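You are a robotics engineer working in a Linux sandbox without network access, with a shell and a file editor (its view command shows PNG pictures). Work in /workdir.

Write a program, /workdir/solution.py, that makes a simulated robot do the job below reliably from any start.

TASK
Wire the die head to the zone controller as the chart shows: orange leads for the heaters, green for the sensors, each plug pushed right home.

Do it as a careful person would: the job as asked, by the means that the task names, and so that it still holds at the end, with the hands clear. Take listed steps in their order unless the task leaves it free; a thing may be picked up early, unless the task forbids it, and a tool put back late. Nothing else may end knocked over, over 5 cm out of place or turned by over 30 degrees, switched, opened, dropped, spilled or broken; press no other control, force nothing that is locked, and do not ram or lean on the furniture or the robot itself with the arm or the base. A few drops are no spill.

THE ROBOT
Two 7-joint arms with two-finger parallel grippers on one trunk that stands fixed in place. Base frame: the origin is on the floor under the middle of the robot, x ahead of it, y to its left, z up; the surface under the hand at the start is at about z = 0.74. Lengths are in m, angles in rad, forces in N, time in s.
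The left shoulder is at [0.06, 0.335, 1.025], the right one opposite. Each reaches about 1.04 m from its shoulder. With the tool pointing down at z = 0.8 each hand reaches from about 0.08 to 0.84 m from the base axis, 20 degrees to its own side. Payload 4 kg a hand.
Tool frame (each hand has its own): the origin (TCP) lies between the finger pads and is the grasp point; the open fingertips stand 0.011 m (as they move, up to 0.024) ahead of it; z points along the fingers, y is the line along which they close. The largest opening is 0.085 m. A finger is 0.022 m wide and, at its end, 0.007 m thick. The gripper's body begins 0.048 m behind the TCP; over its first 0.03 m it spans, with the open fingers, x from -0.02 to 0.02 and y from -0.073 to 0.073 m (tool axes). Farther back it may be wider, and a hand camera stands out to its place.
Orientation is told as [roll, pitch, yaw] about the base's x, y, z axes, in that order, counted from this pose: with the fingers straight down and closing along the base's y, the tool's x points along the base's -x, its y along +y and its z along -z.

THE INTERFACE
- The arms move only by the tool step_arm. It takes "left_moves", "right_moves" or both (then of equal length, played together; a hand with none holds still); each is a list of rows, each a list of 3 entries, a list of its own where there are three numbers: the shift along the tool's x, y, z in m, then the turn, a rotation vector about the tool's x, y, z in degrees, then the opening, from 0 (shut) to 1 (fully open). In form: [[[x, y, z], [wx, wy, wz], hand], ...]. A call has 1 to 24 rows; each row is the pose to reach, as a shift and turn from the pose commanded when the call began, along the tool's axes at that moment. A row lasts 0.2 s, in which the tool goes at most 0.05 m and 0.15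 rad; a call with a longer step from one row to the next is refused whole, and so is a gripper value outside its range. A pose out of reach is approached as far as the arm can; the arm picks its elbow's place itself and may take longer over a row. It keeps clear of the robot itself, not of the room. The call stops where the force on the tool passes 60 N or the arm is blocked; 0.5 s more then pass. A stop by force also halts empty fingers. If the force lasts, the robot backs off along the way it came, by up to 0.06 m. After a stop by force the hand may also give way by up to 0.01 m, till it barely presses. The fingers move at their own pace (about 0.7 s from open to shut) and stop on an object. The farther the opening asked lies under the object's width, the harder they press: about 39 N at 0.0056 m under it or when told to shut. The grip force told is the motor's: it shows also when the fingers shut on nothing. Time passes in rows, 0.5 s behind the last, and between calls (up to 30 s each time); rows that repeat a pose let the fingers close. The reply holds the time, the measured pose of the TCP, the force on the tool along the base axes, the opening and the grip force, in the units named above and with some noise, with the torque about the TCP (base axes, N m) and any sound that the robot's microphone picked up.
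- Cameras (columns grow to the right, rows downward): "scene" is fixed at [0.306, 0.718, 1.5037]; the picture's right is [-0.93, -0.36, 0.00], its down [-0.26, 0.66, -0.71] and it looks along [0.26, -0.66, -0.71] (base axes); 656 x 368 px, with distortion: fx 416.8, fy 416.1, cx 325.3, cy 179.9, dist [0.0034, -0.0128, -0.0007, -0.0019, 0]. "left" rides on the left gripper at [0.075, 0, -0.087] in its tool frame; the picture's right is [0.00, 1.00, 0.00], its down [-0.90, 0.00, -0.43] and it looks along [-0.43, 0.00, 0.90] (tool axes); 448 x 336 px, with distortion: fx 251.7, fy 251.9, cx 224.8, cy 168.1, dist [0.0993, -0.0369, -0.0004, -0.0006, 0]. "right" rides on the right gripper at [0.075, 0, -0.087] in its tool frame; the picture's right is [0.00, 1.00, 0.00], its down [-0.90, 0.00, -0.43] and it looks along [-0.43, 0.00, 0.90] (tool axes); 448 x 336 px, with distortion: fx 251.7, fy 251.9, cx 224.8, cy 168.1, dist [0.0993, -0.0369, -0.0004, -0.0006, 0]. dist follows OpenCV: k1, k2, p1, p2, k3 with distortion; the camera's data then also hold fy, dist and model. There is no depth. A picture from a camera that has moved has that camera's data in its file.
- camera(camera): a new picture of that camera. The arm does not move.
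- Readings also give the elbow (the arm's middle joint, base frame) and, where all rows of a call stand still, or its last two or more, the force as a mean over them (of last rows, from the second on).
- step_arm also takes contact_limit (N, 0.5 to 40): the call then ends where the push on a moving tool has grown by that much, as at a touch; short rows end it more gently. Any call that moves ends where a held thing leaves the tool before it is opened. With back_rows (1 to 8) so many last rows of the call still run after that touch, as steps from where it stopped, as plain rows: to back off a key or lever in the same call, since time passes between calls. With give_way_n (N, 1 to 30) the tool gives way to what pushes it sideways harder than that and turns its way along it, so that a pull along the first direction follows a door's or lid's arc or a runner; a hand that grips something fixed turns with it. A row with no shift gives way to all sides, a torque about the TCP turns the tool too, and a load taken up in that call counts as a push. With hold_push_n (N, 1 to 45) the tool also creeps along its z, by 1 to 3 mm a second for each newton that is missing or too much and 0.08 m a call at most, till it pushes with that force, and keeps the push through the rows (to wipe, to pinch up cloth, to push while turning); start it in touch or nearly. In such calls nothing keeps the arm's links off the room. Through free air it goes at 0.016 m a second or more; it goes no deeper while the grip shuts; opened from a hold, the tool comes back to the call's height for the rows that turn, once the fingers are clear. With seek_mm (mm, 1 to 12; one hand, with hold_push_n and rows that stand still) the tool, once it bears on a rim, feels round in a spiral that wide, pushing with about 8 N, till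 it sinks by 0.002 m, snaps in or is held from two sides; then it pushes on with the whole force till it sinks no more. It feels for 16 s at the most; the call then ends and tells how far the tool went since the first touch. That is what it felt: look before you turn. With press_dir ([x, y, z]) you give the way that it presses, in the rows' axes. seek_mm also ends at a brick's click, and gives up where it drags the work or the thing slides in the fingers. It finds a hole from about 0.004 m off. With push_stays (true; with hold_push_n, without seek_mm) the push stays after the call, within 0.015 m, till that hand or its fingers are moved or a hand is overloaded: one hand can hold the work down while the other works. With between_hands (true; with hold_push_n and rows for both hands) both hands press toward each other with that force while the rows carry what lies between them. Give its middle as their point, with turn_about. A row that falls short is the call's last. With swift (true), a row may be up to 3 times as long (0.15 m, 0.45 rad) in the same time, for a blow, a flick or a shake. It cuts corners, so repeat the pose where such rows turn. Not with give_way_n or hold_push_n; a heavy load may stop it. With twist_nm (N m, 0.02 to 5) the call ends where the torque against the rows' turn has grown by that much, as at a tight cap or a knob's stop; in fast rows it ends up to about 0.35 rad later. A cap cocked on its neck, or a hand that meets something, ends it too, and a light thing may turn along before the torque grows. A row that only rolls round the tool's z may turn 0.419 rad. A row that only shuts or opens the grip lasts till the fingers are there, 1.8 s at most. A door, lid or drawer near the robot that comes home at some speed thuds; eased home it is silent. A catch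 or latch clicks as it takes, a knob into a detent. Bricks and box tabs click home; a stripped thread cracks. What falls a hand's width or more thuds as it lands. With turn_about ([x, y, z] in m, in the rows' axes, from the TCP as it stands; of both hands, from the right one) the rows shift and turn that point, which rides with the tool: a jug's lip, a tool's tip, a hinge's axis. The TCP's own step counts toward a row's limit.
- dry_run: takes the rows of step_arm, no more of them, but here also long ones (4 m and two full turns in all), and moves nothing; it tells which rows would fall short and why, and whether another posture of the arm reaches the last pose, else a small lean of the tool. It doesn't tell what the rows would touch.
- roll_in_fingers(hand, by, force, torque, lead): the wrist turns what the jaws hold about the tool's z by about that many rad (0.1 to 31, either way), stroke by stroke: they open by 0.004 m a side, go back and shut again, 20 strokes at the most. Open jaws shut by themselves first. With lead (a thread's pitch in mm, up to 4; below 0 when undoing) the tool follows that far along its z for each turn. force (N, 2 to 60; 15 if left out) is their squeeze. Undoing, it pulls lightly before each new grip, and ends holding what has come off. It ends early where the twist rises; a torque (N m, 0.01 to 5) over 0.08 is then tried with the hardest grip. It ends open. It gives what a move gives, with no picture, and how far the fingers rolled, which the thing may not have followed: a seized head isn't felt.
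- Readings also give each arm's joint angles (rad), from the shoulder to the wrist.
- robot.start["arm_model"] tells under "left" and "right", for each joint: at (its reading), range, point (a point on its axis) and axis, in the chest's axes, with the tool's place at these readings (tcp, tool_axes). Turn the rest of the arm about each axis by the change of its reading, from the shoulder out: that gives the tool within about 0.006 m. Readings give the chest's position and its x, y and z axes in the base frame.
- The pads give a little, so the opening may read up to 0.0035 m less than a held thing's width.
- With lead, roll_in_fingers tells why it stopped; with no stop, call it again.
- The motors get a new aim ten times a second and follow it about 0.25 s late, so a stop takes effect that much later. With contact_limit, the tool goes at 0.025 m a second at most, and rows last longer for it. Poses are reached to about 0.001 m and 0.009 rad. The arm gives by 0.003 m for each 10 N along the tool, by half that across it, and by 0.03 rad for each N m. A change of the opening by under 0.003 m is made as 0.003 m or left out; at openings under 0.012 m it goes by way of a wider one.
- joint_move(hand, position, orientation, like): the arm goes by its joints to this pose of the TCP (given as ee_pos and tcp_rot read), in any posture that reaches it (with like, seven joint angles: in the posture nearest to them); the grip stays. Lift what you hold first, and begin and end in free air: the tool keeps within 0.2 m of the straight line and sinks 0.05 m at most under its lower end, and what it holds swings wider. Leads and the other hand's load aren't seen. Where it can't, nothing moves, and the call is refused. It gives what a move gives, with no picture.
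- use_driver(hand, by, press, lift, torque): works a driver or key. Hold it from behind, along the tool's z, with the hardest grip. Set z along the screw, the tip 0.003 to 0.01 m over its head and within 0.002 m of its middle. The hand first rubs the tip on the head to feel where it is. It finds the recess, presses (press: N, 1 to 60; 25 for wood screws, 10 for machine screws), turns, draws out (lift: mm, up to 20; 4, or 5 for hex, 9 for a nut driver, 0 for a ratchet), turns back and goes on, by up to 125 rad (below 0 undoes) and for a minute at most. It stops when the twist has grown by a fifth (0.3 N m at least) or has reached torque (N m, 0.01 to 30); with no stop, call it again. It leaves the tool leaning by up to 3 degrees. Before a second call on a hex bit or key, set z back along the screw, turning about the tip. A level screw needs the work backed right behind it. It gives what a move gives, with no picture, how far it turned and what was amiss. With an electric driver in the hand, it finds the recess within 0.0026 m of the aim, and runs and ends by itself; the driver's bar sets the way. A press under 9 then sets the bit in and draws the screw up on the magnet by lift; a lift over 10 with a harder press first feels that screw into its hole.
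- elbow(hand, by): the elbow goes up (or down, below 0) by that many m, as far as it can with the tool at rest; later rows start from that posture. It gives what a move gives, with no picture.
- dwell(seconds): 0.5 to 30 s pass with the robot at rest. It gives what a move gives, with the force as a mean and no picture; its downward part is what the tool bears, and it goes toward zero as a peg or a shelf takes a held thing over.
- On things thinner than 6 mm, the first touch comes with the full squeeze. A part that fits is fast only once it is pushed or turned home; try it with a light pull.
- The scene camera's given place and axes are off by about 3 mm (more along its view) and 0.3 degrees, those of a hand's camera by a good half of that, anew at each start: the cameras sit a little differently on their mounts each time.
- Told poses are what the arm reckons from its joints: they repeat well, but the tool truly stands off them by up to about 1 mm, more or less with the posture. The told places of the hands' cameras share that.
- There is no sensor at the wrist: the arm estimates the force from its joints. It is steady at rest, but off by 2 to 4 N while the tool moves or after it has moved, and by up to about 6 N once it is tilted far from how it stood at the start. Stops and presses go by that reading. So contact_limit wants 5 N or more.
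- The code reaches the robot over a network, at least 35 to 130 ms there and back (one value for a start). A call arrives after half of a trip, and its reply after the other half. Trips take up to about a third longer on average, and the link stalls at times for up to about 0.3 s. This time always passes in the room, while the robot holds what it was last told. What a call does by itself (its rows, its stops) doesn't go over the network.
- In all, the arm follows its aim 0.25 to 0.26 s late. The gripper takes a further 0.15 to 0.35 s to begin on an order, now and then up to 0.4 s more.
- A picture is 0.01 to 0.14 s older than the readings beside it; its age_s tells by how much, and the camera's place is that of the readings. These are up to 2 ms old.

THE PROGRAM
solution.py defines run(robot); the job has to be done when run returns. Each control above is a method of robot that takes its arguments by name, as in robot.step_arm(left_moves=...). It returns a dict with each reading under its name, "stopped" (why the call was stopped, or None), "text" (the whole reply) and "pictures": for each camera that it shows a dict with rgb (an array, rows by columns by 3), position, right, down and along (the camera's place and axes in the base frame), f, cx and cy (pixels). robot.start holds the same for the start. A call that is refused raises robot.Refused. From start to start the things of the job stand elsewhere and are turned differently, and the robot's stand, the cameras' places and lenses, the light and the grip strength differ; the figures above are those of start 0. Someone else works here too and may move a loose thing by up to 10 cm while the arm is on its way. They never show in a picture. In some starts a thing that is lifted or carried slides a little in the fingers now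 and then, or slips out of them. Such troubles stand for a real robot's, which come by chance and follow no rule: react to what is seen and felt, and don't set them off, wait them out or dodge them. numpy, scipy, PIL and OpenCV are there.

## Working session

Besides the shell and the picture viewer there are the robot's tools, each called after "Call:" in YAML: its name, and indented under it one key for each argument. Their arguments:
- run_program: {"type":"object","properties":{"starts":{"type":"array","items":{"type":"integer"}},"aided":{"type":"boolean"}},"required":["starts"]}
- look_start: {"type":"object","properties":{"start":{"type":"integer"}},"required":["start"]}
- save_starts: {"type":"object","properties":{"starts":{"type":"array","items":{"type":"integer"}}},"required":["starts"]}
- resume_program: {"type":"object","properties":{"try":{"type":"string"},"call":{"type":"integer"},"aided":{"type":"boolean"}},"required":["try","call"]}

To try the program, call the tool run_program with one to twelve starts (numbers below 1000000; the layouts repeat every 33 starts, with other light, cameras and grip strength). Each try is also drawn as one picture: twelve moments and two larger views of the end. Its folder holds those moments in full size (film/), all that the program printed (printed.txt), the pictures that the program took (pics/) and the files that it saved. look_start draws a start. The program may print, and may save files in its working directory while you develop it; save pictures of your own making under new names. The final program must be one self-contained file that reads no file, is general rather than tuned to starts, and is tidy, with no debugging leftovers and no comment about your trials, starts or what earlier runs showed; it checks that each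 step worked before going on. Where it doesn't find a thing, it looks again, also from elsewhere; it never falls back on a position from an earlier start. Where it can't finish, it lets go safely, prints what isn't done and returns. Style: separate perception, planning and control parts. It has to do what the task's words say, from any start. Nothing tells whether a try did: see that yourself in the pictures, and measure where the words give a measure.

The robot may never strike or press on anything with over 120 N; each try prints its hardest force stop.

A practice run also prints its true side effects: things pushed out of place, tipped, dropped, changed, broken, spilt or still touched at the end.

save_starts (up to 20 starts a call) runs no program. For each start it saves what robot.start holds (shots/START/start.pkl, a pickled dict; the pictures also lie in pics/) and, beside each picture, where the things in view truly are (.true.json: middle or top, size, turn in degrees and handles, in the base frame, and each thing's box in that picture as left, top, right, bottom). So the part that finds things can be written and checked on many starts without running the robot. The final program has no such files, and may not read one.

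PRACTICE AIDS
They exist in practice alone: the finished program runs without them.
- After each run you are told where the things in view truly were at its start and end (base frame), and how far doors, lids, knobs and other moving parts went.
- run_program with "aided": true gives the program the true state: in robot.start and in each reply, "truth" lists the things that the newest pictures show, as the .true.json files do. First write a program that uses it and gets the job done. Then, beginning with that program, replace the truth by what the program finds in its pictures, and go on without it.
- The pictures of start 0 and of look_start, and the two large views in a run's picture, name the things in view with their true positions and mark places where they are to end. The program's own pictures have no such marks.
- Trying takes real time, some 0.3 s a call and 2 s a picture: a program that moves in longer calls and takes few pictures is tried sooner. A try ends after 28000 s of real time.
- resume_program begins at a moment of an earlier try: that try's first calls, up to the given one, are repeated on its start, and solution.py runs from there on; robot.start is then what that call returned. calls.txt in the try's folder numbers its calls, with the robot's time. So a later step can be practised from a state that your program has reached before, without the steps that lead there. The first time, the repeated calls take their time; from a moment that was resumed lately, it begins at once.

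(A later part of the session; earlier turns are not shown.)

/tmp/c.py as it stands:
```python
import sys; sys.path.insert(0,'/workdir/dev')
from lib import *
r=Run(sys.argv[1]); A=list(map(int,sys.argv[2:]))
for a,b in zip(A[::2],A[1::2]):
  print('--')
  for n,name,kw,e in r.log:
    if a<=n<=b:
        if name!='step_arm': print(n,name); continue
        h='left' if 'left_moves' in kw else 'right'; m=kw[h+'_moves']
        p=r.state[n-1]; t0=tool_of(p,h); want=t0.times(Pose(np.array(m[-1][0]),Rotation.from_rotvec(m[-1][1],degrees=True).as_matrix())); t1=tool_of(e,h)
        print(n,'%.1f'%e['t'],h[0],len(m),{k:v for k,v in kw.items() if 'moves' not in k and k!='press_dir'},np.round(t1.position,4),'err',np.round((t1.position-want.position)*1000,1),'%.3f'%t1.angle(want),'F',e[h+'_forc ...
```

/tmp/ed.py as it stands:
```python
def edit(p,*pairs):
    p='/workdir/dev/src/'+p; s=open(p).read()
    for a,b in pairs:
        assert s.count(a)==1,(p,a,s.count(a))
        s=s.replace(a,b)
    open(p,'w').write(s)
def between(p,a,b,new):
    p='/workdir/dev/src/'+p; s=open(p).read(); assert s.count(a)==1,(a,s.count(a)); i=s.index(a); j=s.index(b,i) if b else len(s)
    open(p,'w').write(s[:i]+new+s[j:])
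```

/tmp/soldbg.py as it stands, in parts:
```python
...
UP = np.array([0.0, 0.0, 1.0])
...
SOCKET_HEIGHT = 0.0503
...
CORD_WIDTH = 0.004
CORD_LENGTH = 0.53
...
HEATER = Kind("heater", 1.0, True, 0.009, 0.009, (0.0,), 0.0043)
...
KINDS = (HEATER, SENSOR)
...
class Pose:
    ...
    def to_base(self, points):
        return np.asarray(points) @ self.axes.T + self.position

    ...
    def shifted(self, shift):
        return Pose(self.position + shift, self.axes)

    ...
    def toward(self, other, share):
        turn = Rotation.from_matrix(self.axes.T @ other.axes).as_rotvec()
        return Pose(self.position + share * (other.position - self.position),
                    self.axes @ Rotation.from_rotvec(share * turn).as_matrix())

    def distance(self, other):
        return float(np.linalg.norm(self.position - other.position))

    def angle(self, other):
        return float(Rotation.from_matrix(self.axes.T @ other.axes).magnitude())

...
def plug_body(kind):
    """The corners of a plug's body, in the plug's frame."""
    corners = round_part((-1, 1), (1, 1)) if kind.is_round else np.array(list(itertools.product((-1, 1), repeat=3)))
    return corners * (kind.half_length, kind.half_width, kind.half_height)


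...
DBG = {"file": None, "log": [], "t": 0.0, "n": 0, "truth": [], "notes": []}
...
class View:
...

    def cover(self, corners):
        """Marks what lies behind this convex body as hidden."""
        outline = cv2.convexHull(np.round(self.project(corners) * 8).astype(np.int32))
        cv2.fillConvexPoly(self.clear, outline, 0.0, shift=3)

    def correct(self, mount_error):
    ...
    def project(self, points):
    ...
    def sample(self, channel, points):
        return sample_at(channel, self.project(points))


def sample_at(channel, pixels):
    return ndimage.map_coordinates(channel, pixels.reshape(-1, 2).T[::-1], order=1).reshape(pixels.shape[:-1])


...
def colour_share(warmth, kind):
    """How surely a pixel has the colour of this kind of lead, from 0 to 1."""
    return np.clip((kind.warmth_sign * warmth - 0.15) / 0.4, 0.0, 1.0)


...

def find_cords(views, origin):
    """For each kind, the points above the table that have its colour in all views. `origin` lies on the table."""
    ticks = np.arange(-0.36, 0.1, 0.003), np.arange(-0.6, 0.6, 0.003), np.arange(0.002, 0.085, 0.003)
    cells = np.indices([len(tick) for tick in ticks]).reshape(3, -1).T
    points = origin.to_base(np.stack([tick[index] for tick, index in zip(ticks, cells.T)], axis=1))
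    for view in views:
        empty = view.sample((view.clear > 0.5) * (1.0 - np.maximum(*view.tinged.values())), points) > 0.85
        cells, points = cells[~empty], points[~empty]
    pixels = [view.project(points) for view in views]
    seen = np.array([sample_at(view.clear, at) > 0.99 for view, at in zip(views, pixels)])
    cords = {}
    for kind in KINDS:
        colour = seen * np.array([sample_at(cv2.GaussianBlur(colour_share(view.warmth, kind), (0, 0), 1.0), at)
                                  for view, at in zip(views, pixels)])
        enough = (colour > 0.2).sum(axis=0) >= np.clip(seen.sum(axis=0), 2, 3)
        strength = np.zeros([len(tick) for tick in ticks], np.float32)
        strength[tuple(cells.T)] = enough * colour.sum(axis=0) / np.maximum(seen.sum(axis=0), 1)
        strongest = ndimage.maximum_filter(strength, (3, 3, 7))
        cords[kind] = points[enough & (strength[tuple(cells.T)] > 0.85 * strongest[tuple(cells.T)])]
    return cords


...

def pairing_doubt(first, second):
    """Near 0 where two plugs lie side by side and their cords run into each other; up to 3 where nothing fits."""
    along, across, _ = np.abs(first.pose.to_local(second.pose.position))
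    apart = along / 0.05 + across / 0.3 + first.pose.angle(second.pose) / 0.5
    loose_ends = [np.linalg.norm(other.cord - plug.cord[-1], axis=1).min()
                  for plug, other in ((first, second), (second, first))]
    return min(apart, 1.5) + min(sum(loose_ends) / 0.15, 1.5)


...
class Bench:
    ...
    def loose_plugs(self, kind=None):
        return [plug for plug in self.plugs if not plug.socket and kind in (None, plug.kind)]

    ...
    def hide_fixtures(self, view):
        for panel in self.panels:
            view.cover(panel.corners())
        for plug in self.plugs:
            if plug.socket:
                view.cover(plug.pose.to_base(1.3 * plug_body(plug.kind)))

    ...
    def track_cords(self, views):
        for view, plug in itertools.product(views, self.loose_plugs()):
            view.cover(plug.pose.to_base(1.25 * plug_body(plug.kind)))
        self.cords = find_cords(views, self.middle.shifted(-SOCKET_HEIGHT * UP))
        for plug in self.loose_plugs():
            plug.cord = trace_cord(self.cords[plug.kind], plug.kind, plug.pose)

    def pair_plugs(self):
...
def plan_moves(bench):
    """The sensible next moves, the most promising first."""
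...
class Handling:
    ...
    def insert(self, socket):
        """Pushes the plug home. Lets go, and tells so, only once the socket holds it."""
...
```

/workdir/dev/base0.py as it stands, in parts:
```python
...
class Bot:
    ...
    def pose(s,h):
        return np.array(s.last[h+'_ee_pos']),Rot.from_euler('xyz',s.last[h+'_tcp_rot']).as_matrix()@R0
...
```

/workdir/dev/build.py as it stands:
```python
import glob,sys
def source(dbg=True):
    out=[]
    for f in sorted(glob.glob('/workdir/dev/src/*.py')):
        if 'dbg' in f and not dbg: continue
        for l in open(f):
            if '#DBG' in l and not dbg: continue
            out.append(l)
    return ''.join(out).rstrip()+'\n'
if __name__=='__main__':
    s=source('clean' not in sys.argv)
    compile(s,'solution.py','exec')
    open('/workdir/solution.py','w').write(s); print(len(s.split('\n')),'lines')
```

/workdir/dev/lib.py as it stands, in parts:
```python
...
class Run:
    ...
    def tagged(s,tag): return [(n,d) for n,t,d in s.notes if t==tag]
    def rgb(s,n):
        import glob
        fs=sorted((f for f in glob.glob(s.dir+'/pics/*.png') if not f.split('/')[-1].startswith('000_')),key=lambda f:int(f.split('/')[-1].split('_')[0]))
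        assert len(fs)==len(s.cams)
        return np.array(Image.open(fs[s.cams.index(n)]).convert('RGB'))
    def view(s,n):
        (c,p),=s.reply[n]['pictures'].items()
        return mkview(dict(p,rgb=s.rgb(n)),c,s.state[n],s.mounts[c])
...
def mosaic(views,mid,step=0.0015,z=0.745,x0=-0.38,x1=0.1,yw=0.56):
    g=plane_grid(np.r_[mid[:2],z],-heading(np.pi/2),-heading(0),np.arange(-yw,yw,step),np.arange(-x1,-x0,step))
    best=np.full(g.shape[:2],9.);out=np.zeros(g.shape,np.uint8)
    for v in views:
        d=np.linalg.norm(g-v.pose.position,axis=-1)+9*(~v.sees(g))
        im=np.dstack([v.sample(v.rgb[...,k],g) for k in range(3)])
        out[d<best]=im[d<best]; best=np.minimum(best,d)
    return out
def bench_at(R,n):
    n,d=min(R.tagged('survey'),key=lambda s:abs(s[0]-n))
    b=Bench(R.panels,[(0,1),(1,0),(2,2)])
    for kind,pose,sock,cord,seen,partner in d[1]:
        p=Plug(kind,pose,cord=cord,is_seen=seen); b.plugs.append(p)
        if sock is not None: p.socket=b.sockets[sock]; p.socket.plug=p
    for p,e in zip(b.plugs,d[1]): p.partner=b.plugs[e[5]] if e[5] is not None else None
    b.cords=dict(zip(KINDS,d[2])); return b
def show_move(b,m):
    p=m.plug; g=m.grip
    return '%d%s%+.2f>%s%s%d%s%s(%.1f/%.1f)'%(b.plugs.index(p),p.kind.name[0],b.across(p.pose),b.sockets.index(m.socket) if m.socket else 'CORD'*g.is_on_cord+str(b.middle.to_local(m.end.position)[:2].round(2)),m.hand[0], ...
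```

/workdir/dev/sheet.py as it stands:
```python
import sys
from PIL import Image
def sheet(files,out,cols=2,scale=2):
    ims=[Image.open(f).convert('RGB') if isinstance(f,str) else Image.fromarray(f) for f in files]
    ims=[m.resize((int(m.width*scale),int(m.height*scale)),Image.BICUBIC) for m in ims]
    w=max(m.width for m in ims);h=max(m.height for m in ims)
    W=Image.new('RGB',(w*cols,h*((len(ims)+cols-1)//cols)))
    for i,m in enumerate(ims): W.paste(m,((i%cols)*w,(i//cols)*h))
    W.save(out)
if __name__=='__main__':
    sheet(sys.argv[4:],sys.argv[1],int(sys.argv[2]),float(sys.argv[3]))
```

View /workdir/v/a.png

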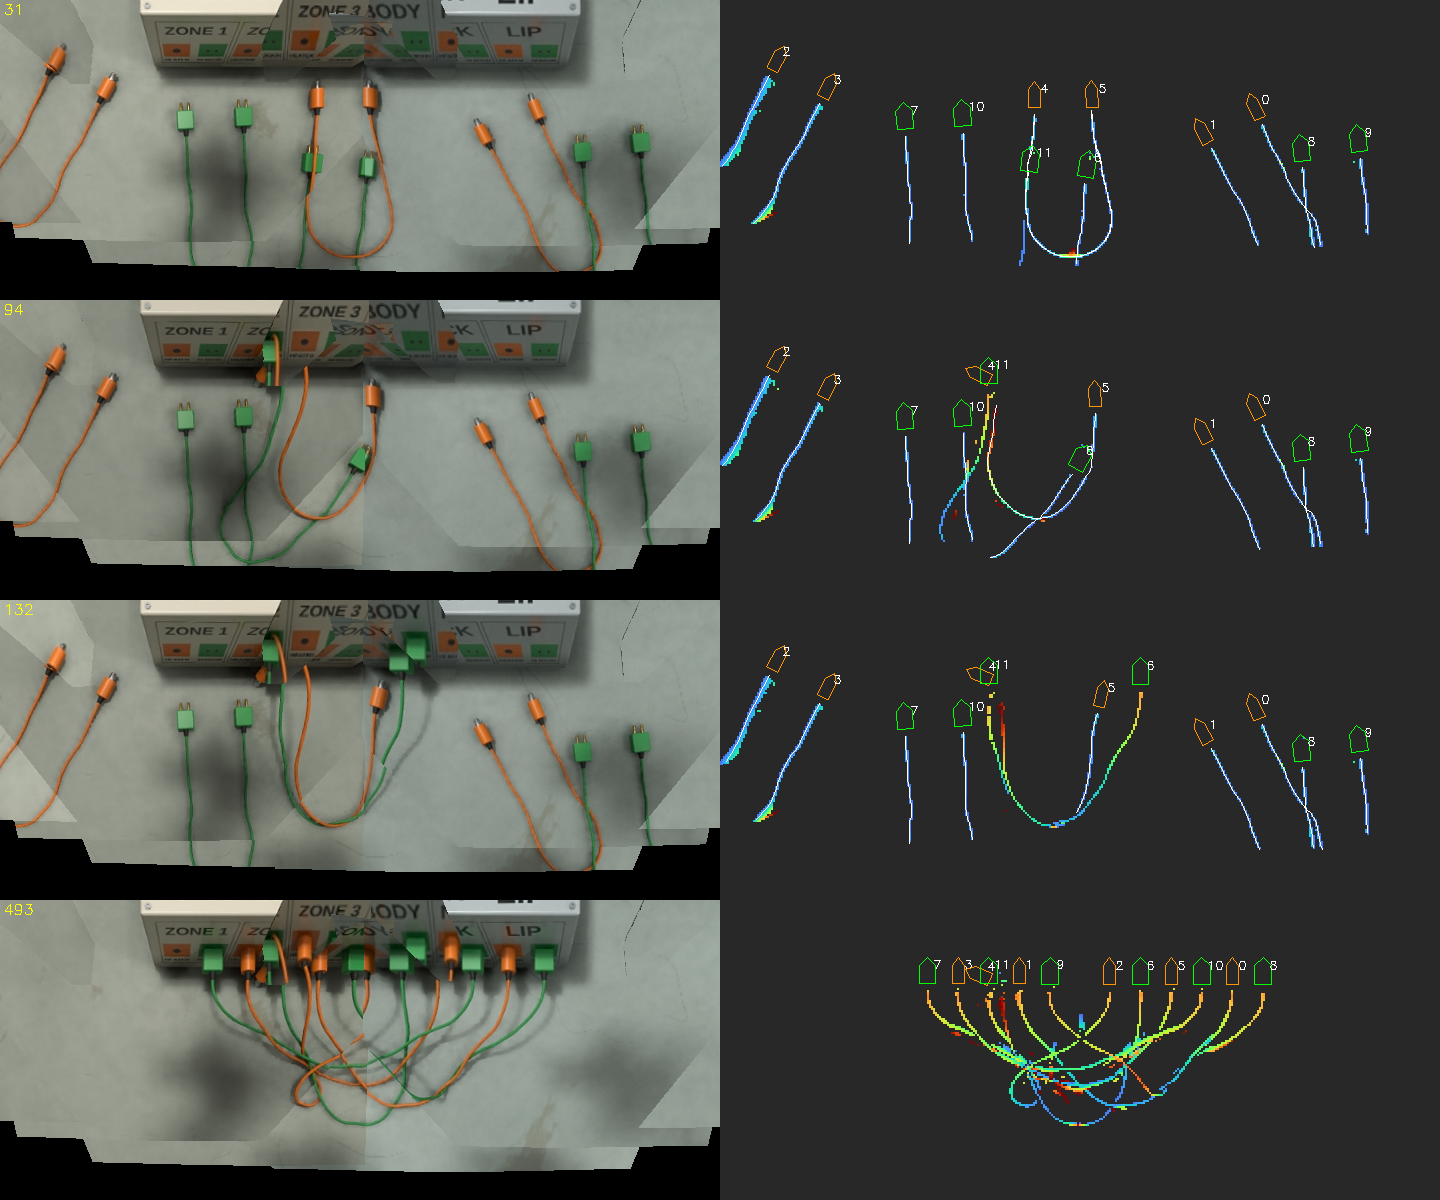

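```bash
cd /workdir; python3 /tmp/c.py 012_start7 30 34 | cut -c1-220; cat /tmp/ed.py; python3 - <<'E'
import sys; sys.path.insert(0,'/workdir/dev')
from lib import *
R=Run('012_start7')
for n,name,kw,e in R.log:
    if n in (32,33): print(n,e['text'][:900]); print(len(kw.get('right_moves',[])), kw.get('right_moves',[])[-3:])
E
```

```text
--
30 camera
31 dry_run
32 70.9 r 16 {} [0.5085 0.1674 0.8501] err [ 0.4 -1.3 -3.8] 0.007 F [-1.4, -1.8, -0.5] w 0.0324   
33 73.3 r 9 {} [ 0.4718 -0.0903  1.0348] err [0.3 0.2 0.2] 0.003 F [-1.8, -0.5, 0.6] w 0.0324   
34 75.4 l 8 {} [0.4727 0.1889 1.0347] err [ 1.3 -0.6  0.1] 0.004 F [-0.1, -0.6, 0.9] w 0.0852   

def edit(p,*pairs):
    p='/workdir/dev/src/'+p; s=open(p).read()
    for a,b in pairs:
        assert s.count(a)==1,(p,a,s.count(a))
        s=s.replace(a,b)
    open(p,'w').write(s)
def between(p,a,b,new):
    p='/workdir/dev/src/'+p; s=open(p).read(); assert s.count(a)==1,(a,s.count(a)); i=s.index(a); j=s.index(b,i) if b else len(s)
    open(p,'w').write(s[:i]+new+s[j:])
32 t: 70.9
left_ee_pos: [0.485, 0.4697, 1.0493]
left_tcp_rot: [0.0, -0.208, -0.002]
left_force: [-0.4, 0.2, 0.3]
left_wrist_torque: [0.03, -0.02, 0.14]
left_width: 0.0852
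left_finger_force: 0.0
left_joint angles: [-1.121, 0.361, -1.035, 1.618, -2.834, -1.138, 0.047]
left_elbow: [0.115, 0.4629, 1.4199]
right_ee_pos: [0.5085, 0.1674, 0.8501]
right_tcp_rot: [-0.007, -0.209, -0.138]
right_force: [-1.4, -1.8, -0.5]
right_wrist_torque: [0.18, -0.27, 0.06]
right_width: 0.0324
right_finger_force: 0.1
right_joint angles: [0.682, 1.044, -0.634, 0.963, -2.361, -1.25, -1.419]
right_elbow: [0.3449, -0.1071, 1.24]
right joints allow a turn about the tool's z of: [1.92, -4.538]
chest position: [0.0, -0.0001, 1.0248]
chest axes: [[1.0, 0.0, 0.0], [0.0, 1.0, 0.0], [0.0, 0.0, 1.0]]
16 [[[0.010702648216362921, 0.5380945581475743, 0.17044340156304055], [1.9973170133712306, -0.10577401602485369, 7.809287091542201], 0.3764705882352941], [[0.016897750888393872, 0.5379184389462207, 0.19979624954939293], [1.9973170133712306, -0.10577401602485369, 7.809287091542201], 0.3764705882352941], [[0.016897750888393872, 0.5379184389462207, 0.19979624954939293], [1.9973170133712306, -0.10577401602485369, 7.809287091542201], 0.3764705882352941]]
33 t: 73.3
left_ee_pos: [0.485, 0.4697, 1.0492]
left_tcp_rot: [0.0, -0.208, -0.002]
left_force: [0.6, 1.3, 0.8]
left_wrist_torque: [-0.12, 0.08, 0.09]
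left_width: 0.0852
left_finger_force: 0.0
left_joint angles: [-1.121, 0.361, -1.035, 1.618, -2.834, -1.138, 0.047]
left_elbow: [0.115, 0.4629, 1.4199]
right_ee_pos: [0.4718, -0.0903, 1.0348]
right_tcp_rot: [0.003, -0.035, 0.0]
right_force: [-1.8, -0.5, 0.6]
right_wrist_torque: [-0.11, -0.13, 0.02]
right_width: 0.0324
right_finger_force: 0.1
right_joint angles: [-0.023, 0.555, -0.956, 1.382, -2.665, -1.407, -0.927]
right_elbow: [0.277, -0.3432, 1.3851]
right joints allow a turn about the tool's z of: [2.443, -4.538]
chest position: [0.0, -0.0001, 1.0248]
chest axes: [[1.0, -0.0001, 0.0], [0.0001, 1.0, 0.0], [0.0, 0.0, 1.0]]
9 [[[-0.03251229019997079, -0.22906888236934927, -0.15649167941464012], [-1.1950996207304285, 8.68990237728847, -6.929945335925999], 0.3764705882352941], [[-0.03715690308568094, -0.26179300842211345, -0.17884763361673167], [-1.3658281379776325, 9.93131700261539, -7.919937526772571], 0.3764705882352941], [[-0.03715690308568094, -0.26179300842211345, -0.17884763361673167], [-1.3658281379776325, 9.93131700261539, -7.919937526772571], 0.3764705882352941]]
```

```bash
cd /workdir; cat > /tmp/all0.py <<'E'
import sys; sys.path.insert(0,'/workdir/dev')
from lib import *
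ims=[]
for s in sys.argv[1:]:
    r=Run(s); mid=r.panels[0].pose.toward(r.panels[1].pose,.5).position
    S=r.tagged('survey')
    cams=r.cams[-6:] if not S else [c for c in r.cams if c<=S[0][0]][-S[0][1][0]:][:6]
    im=mosaic([r.view(n) for n in cams],mid,0.0016,x0=-0.35,x1=0.06,yw=0.54)
    cv2.putText(im,s,(3,14),0,.5,(255,255,0)); ims.append(im)
if len(ims)%2: ims.append(ims[0]*0)
Image.fromarray(np.vstack([np.hstack(ims[i:i+2]) for i in range(0,len(ims),2)])).save('/workdir/v/a.png')
E
python3 /tmp/all0.py 008_start{2,3,4,5,6,7,8,9,13,14,18,19}
```

```text
(no output)
```

View /workdir/v/a.png

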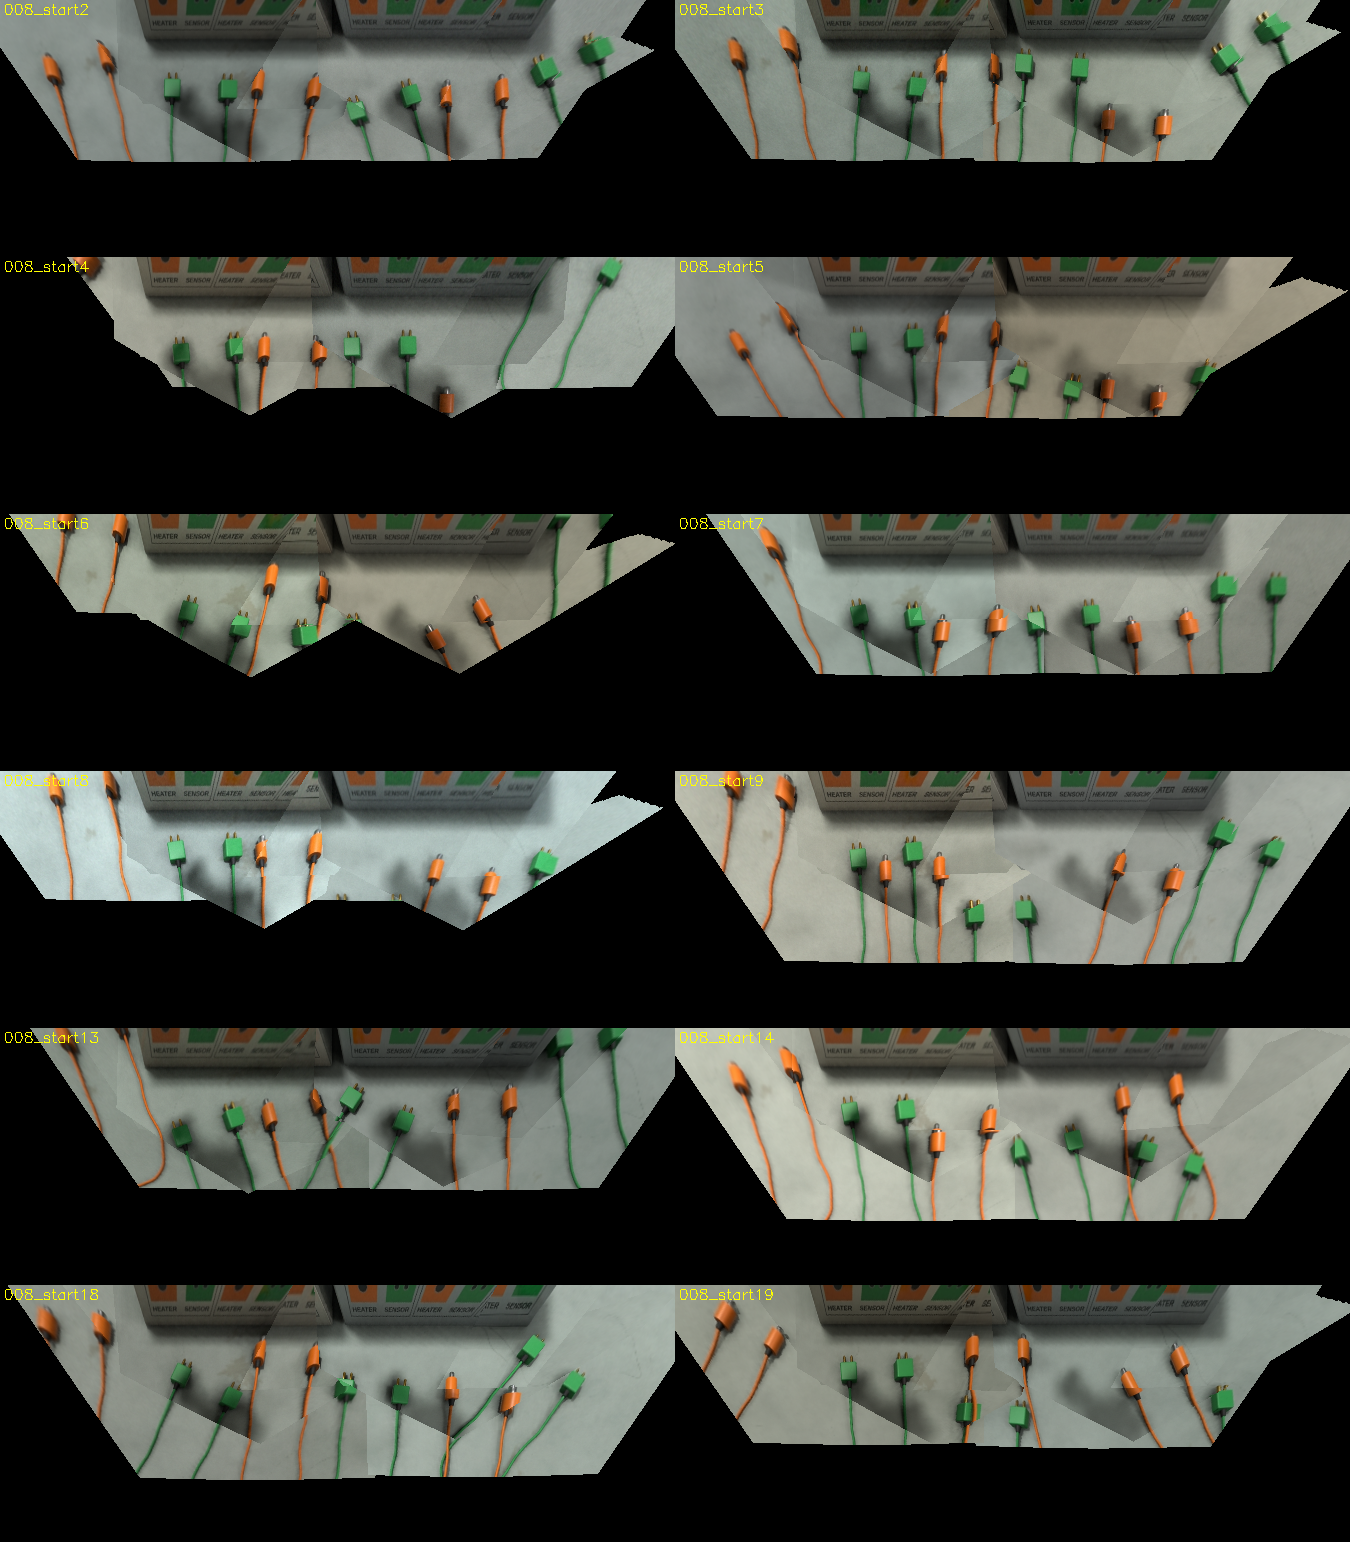

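```bash
cd /workdir; cat > /tmp/risk.py <<'E'
import sys,re,glob
rows=[]
for pre in sys.argv[1:]:
  for d in sorted(glob.glob('/workdir/runs/%s_start*'%pre)):
    L=open(d+'/dbg.txt').read().split('\n'); cur=None
    for l in L:
        if '== plug' in l:
            m=re.search(r'#(\d+)\].*plug (\d+) (\w+).*-> (\S+).*entry \[(.*?)\] (CORD)? *risk (\S+) cost (\S+)',l)
            cur=dict(run=d[-11:].strip('/s'),n=m[1],kind=m[3][0],sock=not m[4].startswith('['),entry=[int(float(x)) for x in m[5].split()],cord=bool(m[6]),risk=float(m[7]),ev=[]); rows.append(cur)
        elif cur is not None:
            if 'dry' in l: rows.remove(cur); cur=None
            elif 'FAILED' in l: cur['ev'].append('FAIL')
            elif 'TUG' in l: cur['ev'].append('t')
            elif ' shut' in l: cur['ev'].append('s')
            elif ' moved' in l: cur['ev'].append('m')
for cord in (False,True):
  print('CORD' if cord else 'BODY')
  for a,b in ((0,.05),(.05,.3),(.3,.7),(.7,1.3),(1.3,1.99),(1.99,99)):
    r=[x for x in rows if x['cord']==cord and a<=x['risk']<b]
    f=[x for x in r if 'FAIL' in x['ev']]
    print(a,b,len(r),'fail',len(f),' '.join('%s#%s:%s'%(x['run'].replace('start',''),x['n'],''.join(e[0] for e in x['ev'])) for x in f))
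E
python3 /tmp/risk.py 010 011 012
```

```text
BODY
0 0.05 148 fail 8 010_13#509:sF 010_13#532:sF 010_2#446:sF 010_2#565:sF 010_2#587:sF 011_2#478:sF 011_4#476:sF 012_7#30:F
0.05 0.3 34 fail 4 010_2#68:sFm 010_2#104:sFm 010_2#130:sF 011_7#675:sFm
0.3 0.7 20 fail 6 011_13#208:Fm 011_13#224:F 011_13#240:F 011_13#256:F 011_13#272:sFm 011_7#540:sFm
0.7 1.3 15 fail 8 010_13#259:sFm 010_2#705:sFm 010_2#724:sF 010_2#747:sF 010_2#770:sF 010_4#351:sFmm 011_7#330:sFmm 011_7#432:sFm
1.3 1.99 10 fail 7 010_4#330:sFm 010_4#393:sFmm 011_6#156:sFmm 011_7#655:sFm 011_7#732:Fm 011_7#749:sF 012_3#227:sFm
1.99 99 21 fail 19 010_4#375:F 011_7#375:Fm 011_7#473:sFm 012_3#520:stF 012_7#367:stFm 012_7#436:F 012_7#542:F 012_7#555:F 012_7#568:F 012_7#581:stF 012_7#608:Fm 012_7#621:stttFm 012_7#677:stF 012_7#703:stF 012_7#728:stF 012_7#753:F 012_7#769:stttFmm 012_7#835:sF 012_7#855:F
CORD
0 0.05 14 fail 0 
0.05 0.3 9 fail 1 012_5#217:stttFm
0.3 0.7 7 fail 3 011_7#163:Fmm 012_3#547:stttFm 012_7#652:stttFm
0.7 1.3 4 fail 2 010_2#664:sF 012_3#494:stttFm
1.3 1.99 0 fail 0 
1.99 99 0 fail 0 
```

```bash
cd /workdir; cat > /tmp/p1.py <<'E'
import sys; sys.path.insert(0,'/tmp')
from ed import *
edit('10_view.py',('''    def cover(self, corners):
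        """Marks what lies behind this convex body as hidden."""
        outline = cv2.convexHull(np.round(self.project(corners) * 8).astype(np.int32))
        cv2.fillConvexPoly(self.clear, outline, 0.0, shift=3)
''','''    def clear_of(self, bodies):
        """The mask of what is in plain view, less what lies behind these convex bodies."""
        clear = self.clear.copy()
        for corners in bodies:
            outline = cv2.convexHull(np.round(self.project(corners) * 8).astype(np.int32))
            cv2.fillConvexPoly(clear, outline, 0.0, shift=3)
        return clear

    def cover(self, corners):
        self.clear = self.clear_of([corners])
'''))
between('40_cords.py','def find_cords(','def pairing_doubt','''def find_cords(views, origin, plugs):
    """For each kind, the points that have its colour in all views, but for the plugs. `origin` lies on the table."""
    ticks = np.arange(-0.36, 0.1, 0.003), np.arange(-0.6, 0.6, 0.003), np.arange(0.002, 0.085, 0.003)
    cells = np.indices([len(tick) for tick in ticks]).reshape(3, -1).T
    points = origin.to_base(np.stack([tick[index] for tick, index in zip(ticks, cells.T)], axis=1))
    for view in views:
        empty = view.sample((view.clear > 0.5) * (1.0 - np.maximum(*view.tinged.values())), points) > 0.85
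        cells, points = cells[~empty], points[~empty]
    pixels = [view.project(points) for view in views]
    cords = {}
    for kind in KINDS:
        bodies = [plug.pose.to_base(1.25 * plug_body(kind)) for plug in plugs if plug.kind is kind]
        seen = np.array([sample_at(view.clear_of(bodies), at) > 0.99 for view, at in zip(views, pixels)])
        colour = seen * np.array([sample_at(cv2.GaussianBlur(colour_share(view.warmth, kind), (0, 0), 1.0), at)
                                  for view, at in zip(views, pixels)])
        enough = (colour > 0.2).sum(axis=0) >= np.clip(seen.sum(axis=0), 2, 3)
        strength = np.zeros([len(tick) for tick in ticks], np.float32)
        strength[tuple(cells.T)] = enough * colour.sum(axis=0) / np.maximum(seen.sum(axis=0), 1)
        strongest = ndimage.maximum_filter(strength, (3, 3, 7))
        cords[kind] = points[enough & (strength[tuple(cells.T)] > 0.85 * strongest[tuple(cells.T)])]
    return cords


def offset_to_cord(points, place, direction, reach):
    """How far to the side of a place the nearby points of a cord lie; None where there are none."""
    distances = np.linalg.norm((points - place) * (1.0, 1.0, 0.6), axis=1)
    near = distances < reach
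    if not near.any():
        return None
    offset = np.average(points[near] - place, axis=0, weights=np.exp(-(distances[near] / 0.005) ** 2))
    return offset - (offset @ direction) * direction


def trace_cord(cords, kind, pose, step=0.008):
    """The line of points that a cord follows from the boot of the plug at this pose, also under other cords."""
    line, direction = [pose.to_base([-kind.tail_length, 0.0, 0.0])], -pose.axes[:, 0]
    gaps = hidden = 0
    while gaps < 4 and hidden < 12 and len(line) * step < CORD_LENGTH:
        ahead = line[-1] + step * direction
        offset = offset_to_cord(cords[kind], ahead, direction, 0.006 + 0.002 * gaps)
        hidden = hidden + 1 if offset is None else 0
        if offset is None:
            offset = offset_to_cord(cords[kind.other], ahead + CORD_WIDTH * UP, direction, 0.005)
        gaps = gaps + 1 if offset is None else 0
        if offset is not None:
            ahead, direction = ahead + offset, direction + (0.2 if hidden else 0.5) * offset / step
            direction /= np.linalg.norm(direction)
        line.append(ahead)
    return np.array(line[:len(line) - gaps])


''')
edit('50_bench.py',('''        for view, plug in itertools.product(views, self.loose_plugs()):
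            view.cover(plug.pose.to_base(1.25 * plug_body(plug.kind)))
        self.cords = find_cords(views, self.middle.shifted(-SOCKET_HEIGHT * UP))
        for plug in self.loose_plugs():
            plug.cord = trace_cord(self.cords[plug.kind], plug.kind, plug.pose)
''','''        self.cords = find_cords(views, self.middle.shifted(-SOCKET_HEIGHT * UP), self.loose_plugs())
        for plug in self.loose_plugs():
            plug.cord = trace_cord(self.cords, plug.kind, plug.pose)
'''))
E
python3 /tmp/p1.py
cat > /tmp/re.py <<'E'
# recompute the cord map at recorded surveys, draw zoomed: re.py RUN n:x,y:r ...
import sys; sys.path.remove('/tmp') if '/tmp' in sys.path else None
E
rm /tmp/re.py
cat >> dev/lib.py <<'E'
def rebench(R,n):
    n,d=min(R.tagged('survey'),key=lambda s:abs(s[0]-n))
    b=bench_at(R,n); V=[R.view(c) for c in [c for c in R.cams if c<=n][-d[0]:]]
    for v in V: b.hide_fixtures(v)
    b.track_cords(V); return b,V
E
cat > /tmp/cm.py <<'E'
# cm.py RUN n:x,y:r ... recomputed cord map, zoomed
import sys; sys.path.insert(0,'/workdir/dev')
from lib import *
import soldbg; soldbg.DBG['file']='off'
ims=[]
for a in sys.argv[1:]:
    if '_' in a: R=Run(a); continue
    p=a.split(':'); b,V=rebench(R,int(p[0])); x,y=map(float,p[1].split(',')); r=float(p[2]); step=r/170
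    c=b.middle.to_base([x,y,0])
    im=mosaic([R.view(k) for k in [k for k in R.cams if k<=min(R.tagged('survey'),key=lambda s:abs(s[0]-int(p[0])))[0]][-len(V):][:6]],c,step,x0=-r,x1=r,yw=r)[:340,:340]
    def px(p): p=np.atleast_2d(p); return np.c_[(r-(p[:,1]-c[1]))/step,(r-(p[:,0]-c[0]))/step]
    ov=np.full_like(im,40)
    for kind,pts in b.cords.items():
        for q,z in sorted(zip(px(pts).astype(int).tolist(),pts[:,2]),key=lambda t:t[1]):
            s=min(1,(z-0.74)/0.04); col=(255,int(100+155*s),int(255*s)) if kind is HEATER else (int(200*s),200,int(255*s))
            cv2.circle(ov,q,2,col,-1)
    for i,pl in enumerate(b.plugs):
        h=cv2.convexHull(px(pl.pose.to_base(np.r_[plug_body(pl.kind),[[0.026,0,0]]])).astype(np.int32))
        cv2.polylines(ov,[h],True,(255,150,0) if pl.kind is HEATER else (0,255,0),1)
        cv2.putText(ov,str(i),tuple(px(pl.pose.position)[0].astype(int)+(16,-6)),0,.4,(255,255,255))
        if not pl.socket: cv2.polylines(ov,[px(pl.cord).astype(np.int32)],False,(255,0,0) if pl.kind is HEATER else (80,80,255),1)
    im=np.ascontiguousarray(im); cv2.putText(im,R.dir[-11:]+' '+p[0],(3,14),0,.5,(255,255,0)); ims.append(np.hstack([im,ov]))
    M=plan_moves(b); print(R.dir[-11:],p[0],' '.join(show_move(b,m) for m in M[:3]))
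if len(ims)%2: ims.append(ims[0]*0)
Image.fromarray(np.vstack([np.hstack(ims[i:i+2]) for i in range(0,len(ims),2)])).save('/workdir/v/a.png')
E
python3 /tmp/cm.py 012_start19 31:-0.16,0.03:0.15 012_start7 75:-0.18,0.12:0.15 97:-0.2,0.08:0.15 012_start14 31:-0.16,-0.25:0.15 012_start18 31:-0.16,-0.25:0.15 012_start9 31:-0.16,0.2:0.15
```

```text
012_start19 31 10s+0.18>7r12(0.0/0.5) 10s+0.18>7r22(0.0/0.6) 10s+0.18>7l12(0.0/0.6)
/012_start7 75 2h+0.12>CORD[-0.22  0.02]l3(0.0/0.3) 2h+0.12>CORD[-0.22  0.02]r3(0.0/0.4) 2h+0.12>CORD[-0.23 -0.01]l3(0.0/0.8)
/012_start7 97 2h+0.07>CORD[-0.3   0.04]r3e-15,0(1.3/1.5) 2h+0.07>CORD[-0.3   0.04]l3e-15,0(1.3/1.6) 2h+0.07>CORD[-0.3   0.04]r22e0,-25(1.4/1.9)
012_start14 31 8s-0.01>3l12(0.0/0.5) 9s-0.10>7r12(0.0/0.5) 8s-0.01>3l22(0.0/0.6)
012_start18 31 10s-0.10>7r12(0.0/0.5) 11s-0.01>3l12(0.0/0.5) 11s-0.01>3l22(0.0/0.6)
/012_start9 31 1h+0.12>8r12(0.0/0.5) 1h+0.12>8r22(0.0/0.6) 0h+0.21>0l12(0.1/0.6)
```

View /workdir/v/a.png

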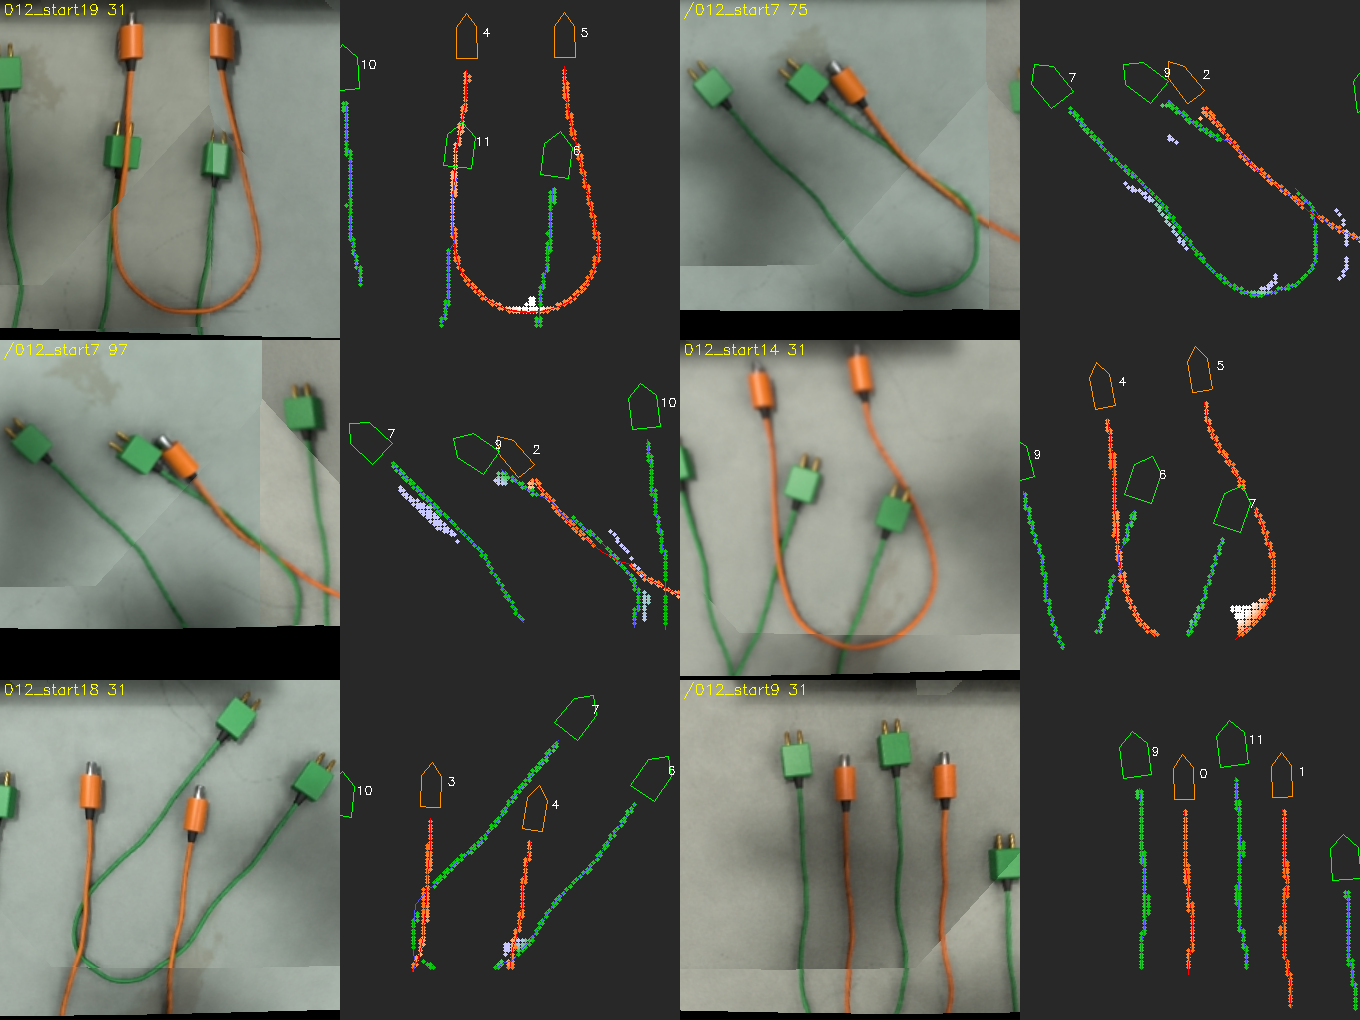

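```bash
cd /workdir; cat > /tmp/drag.py <<'E'
import sys,glob; sys.path.insert(0,'/workdir/dev')
from lib import *
for pre in sys.argv[1:]:
  for d in sorted(glob.glob('/workdir/runs/%s_start*'%pre)):
    R=Run(d.split('/')[-1]); S=R.tagged('survey'); M=R.tagged('move'); out=[]
    for (n0,a),(n1,b) in zip(S,S[1:]):
        m=[x for n,x in M if n0<=n<n1]
        if not m: continue
        i=m[0][0]; partner=a[1][i][5]; ch=[]
        for k,(p,q) in enumerate(zip(a[1],b[1])):
            if k!=i and p[2] is None and (p[1].distance(q[1])>0.015 or p[1].angle(q[1])>0.35):
                if k!=partner: ch.append('%d%s:%.0f/%.0f'%(k,p[0].name[0],p[1].distance(q[1])*100,np.degrees(p[1].angle(q[1]))))
        if ch: out.append('#%d[%d%s>%s] %s'%(n0,i,a[1][i][0].name[0],b[1][i][2],','.join(ch)))
    print(d.split('/')[-1],len(M),' '.join(out[:6]))
E
python3 /tmp/drag.py 010 011 012
```

```text
010_start13 17 
010_start2 24 
010_start4 18 #30[10s>1] 4h:3/2 #393[7s>None] 2h:2/7
011_start13 20 #30[4h>6] 11s:2/41
011_start2 15 
011_start4 14 
011_start6 18 #30[7s>7] 0h:3/19,1h:3/31 #156[8s>None] 0h:2/3 #238[1h>0] 8s:4/17 #286[0h>8] 8s:3/10
011_start7 26 #30[3h>10] 7s:1/31,9s:0/43 #63[2h>None] 7s:9/2,9s:11/5 #222[4h>0] 2h:10/46,7s:3/5,9s:7/119 #329[9s>None] 2h:10/92 #392[2h>4] 7s:0/20,9s:4/162 #621[1h>6] 9s:2/107
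012_start14 15 
012_start18 13 
012_start19 11 #31[11s>3] 4h:9/65
012_start3 17 
012_start5 13 #389[5h>4] 6s:2/59,7s:0/23
012_start7 32 #42[3h>10] 7s:1/26,9s:0/43 #75[2h>None] 7s:5/8,9s:7/5 #200[2h>None] 9s:16/10 #256[4h>2] 2h:3/55,9s:3/70 #367[9s>None] 2h:5/58 #398[2h>4] 9s:10/145
012_start8 15 
012_start9 14 #64[0h>0] 10s:4/9
```

```bash
cd /workdir; python3 - <<'E'
import sys; sys.path.insert(0,'/workdir/dev')
from lib import *
R=Run('012_start7'); n,d=R.tagged('survey')[0]
cams=[c for c in R.cams if c<=n][-6:]
ims=[R.rgb(c) for c in cams]
a=np.vstack([np.hstack(ims[0::2]),np.hstack(ims[1::2])])
s=np.array(Image.open(R.dir+'/pics/000_scene.png').convert('RGB')) if os.path.exists(R.dir+'/pics/000_scene.png') else None
l=[np.array(Image.open(R.dir+'/pics/000_%s.png'%c).convert('RGB')) for c in ('left','right')] if s is not None else None
if s is not None:
    row=np.zeros((368,a.shape[1],3),np.uint8); row[:,:656]=s; row[:336,660:660+448]=l[0]; a=np.vstack([a,row])
Image.fromarray(a).save('v/a.png')
E
```

```text
(no output)
```

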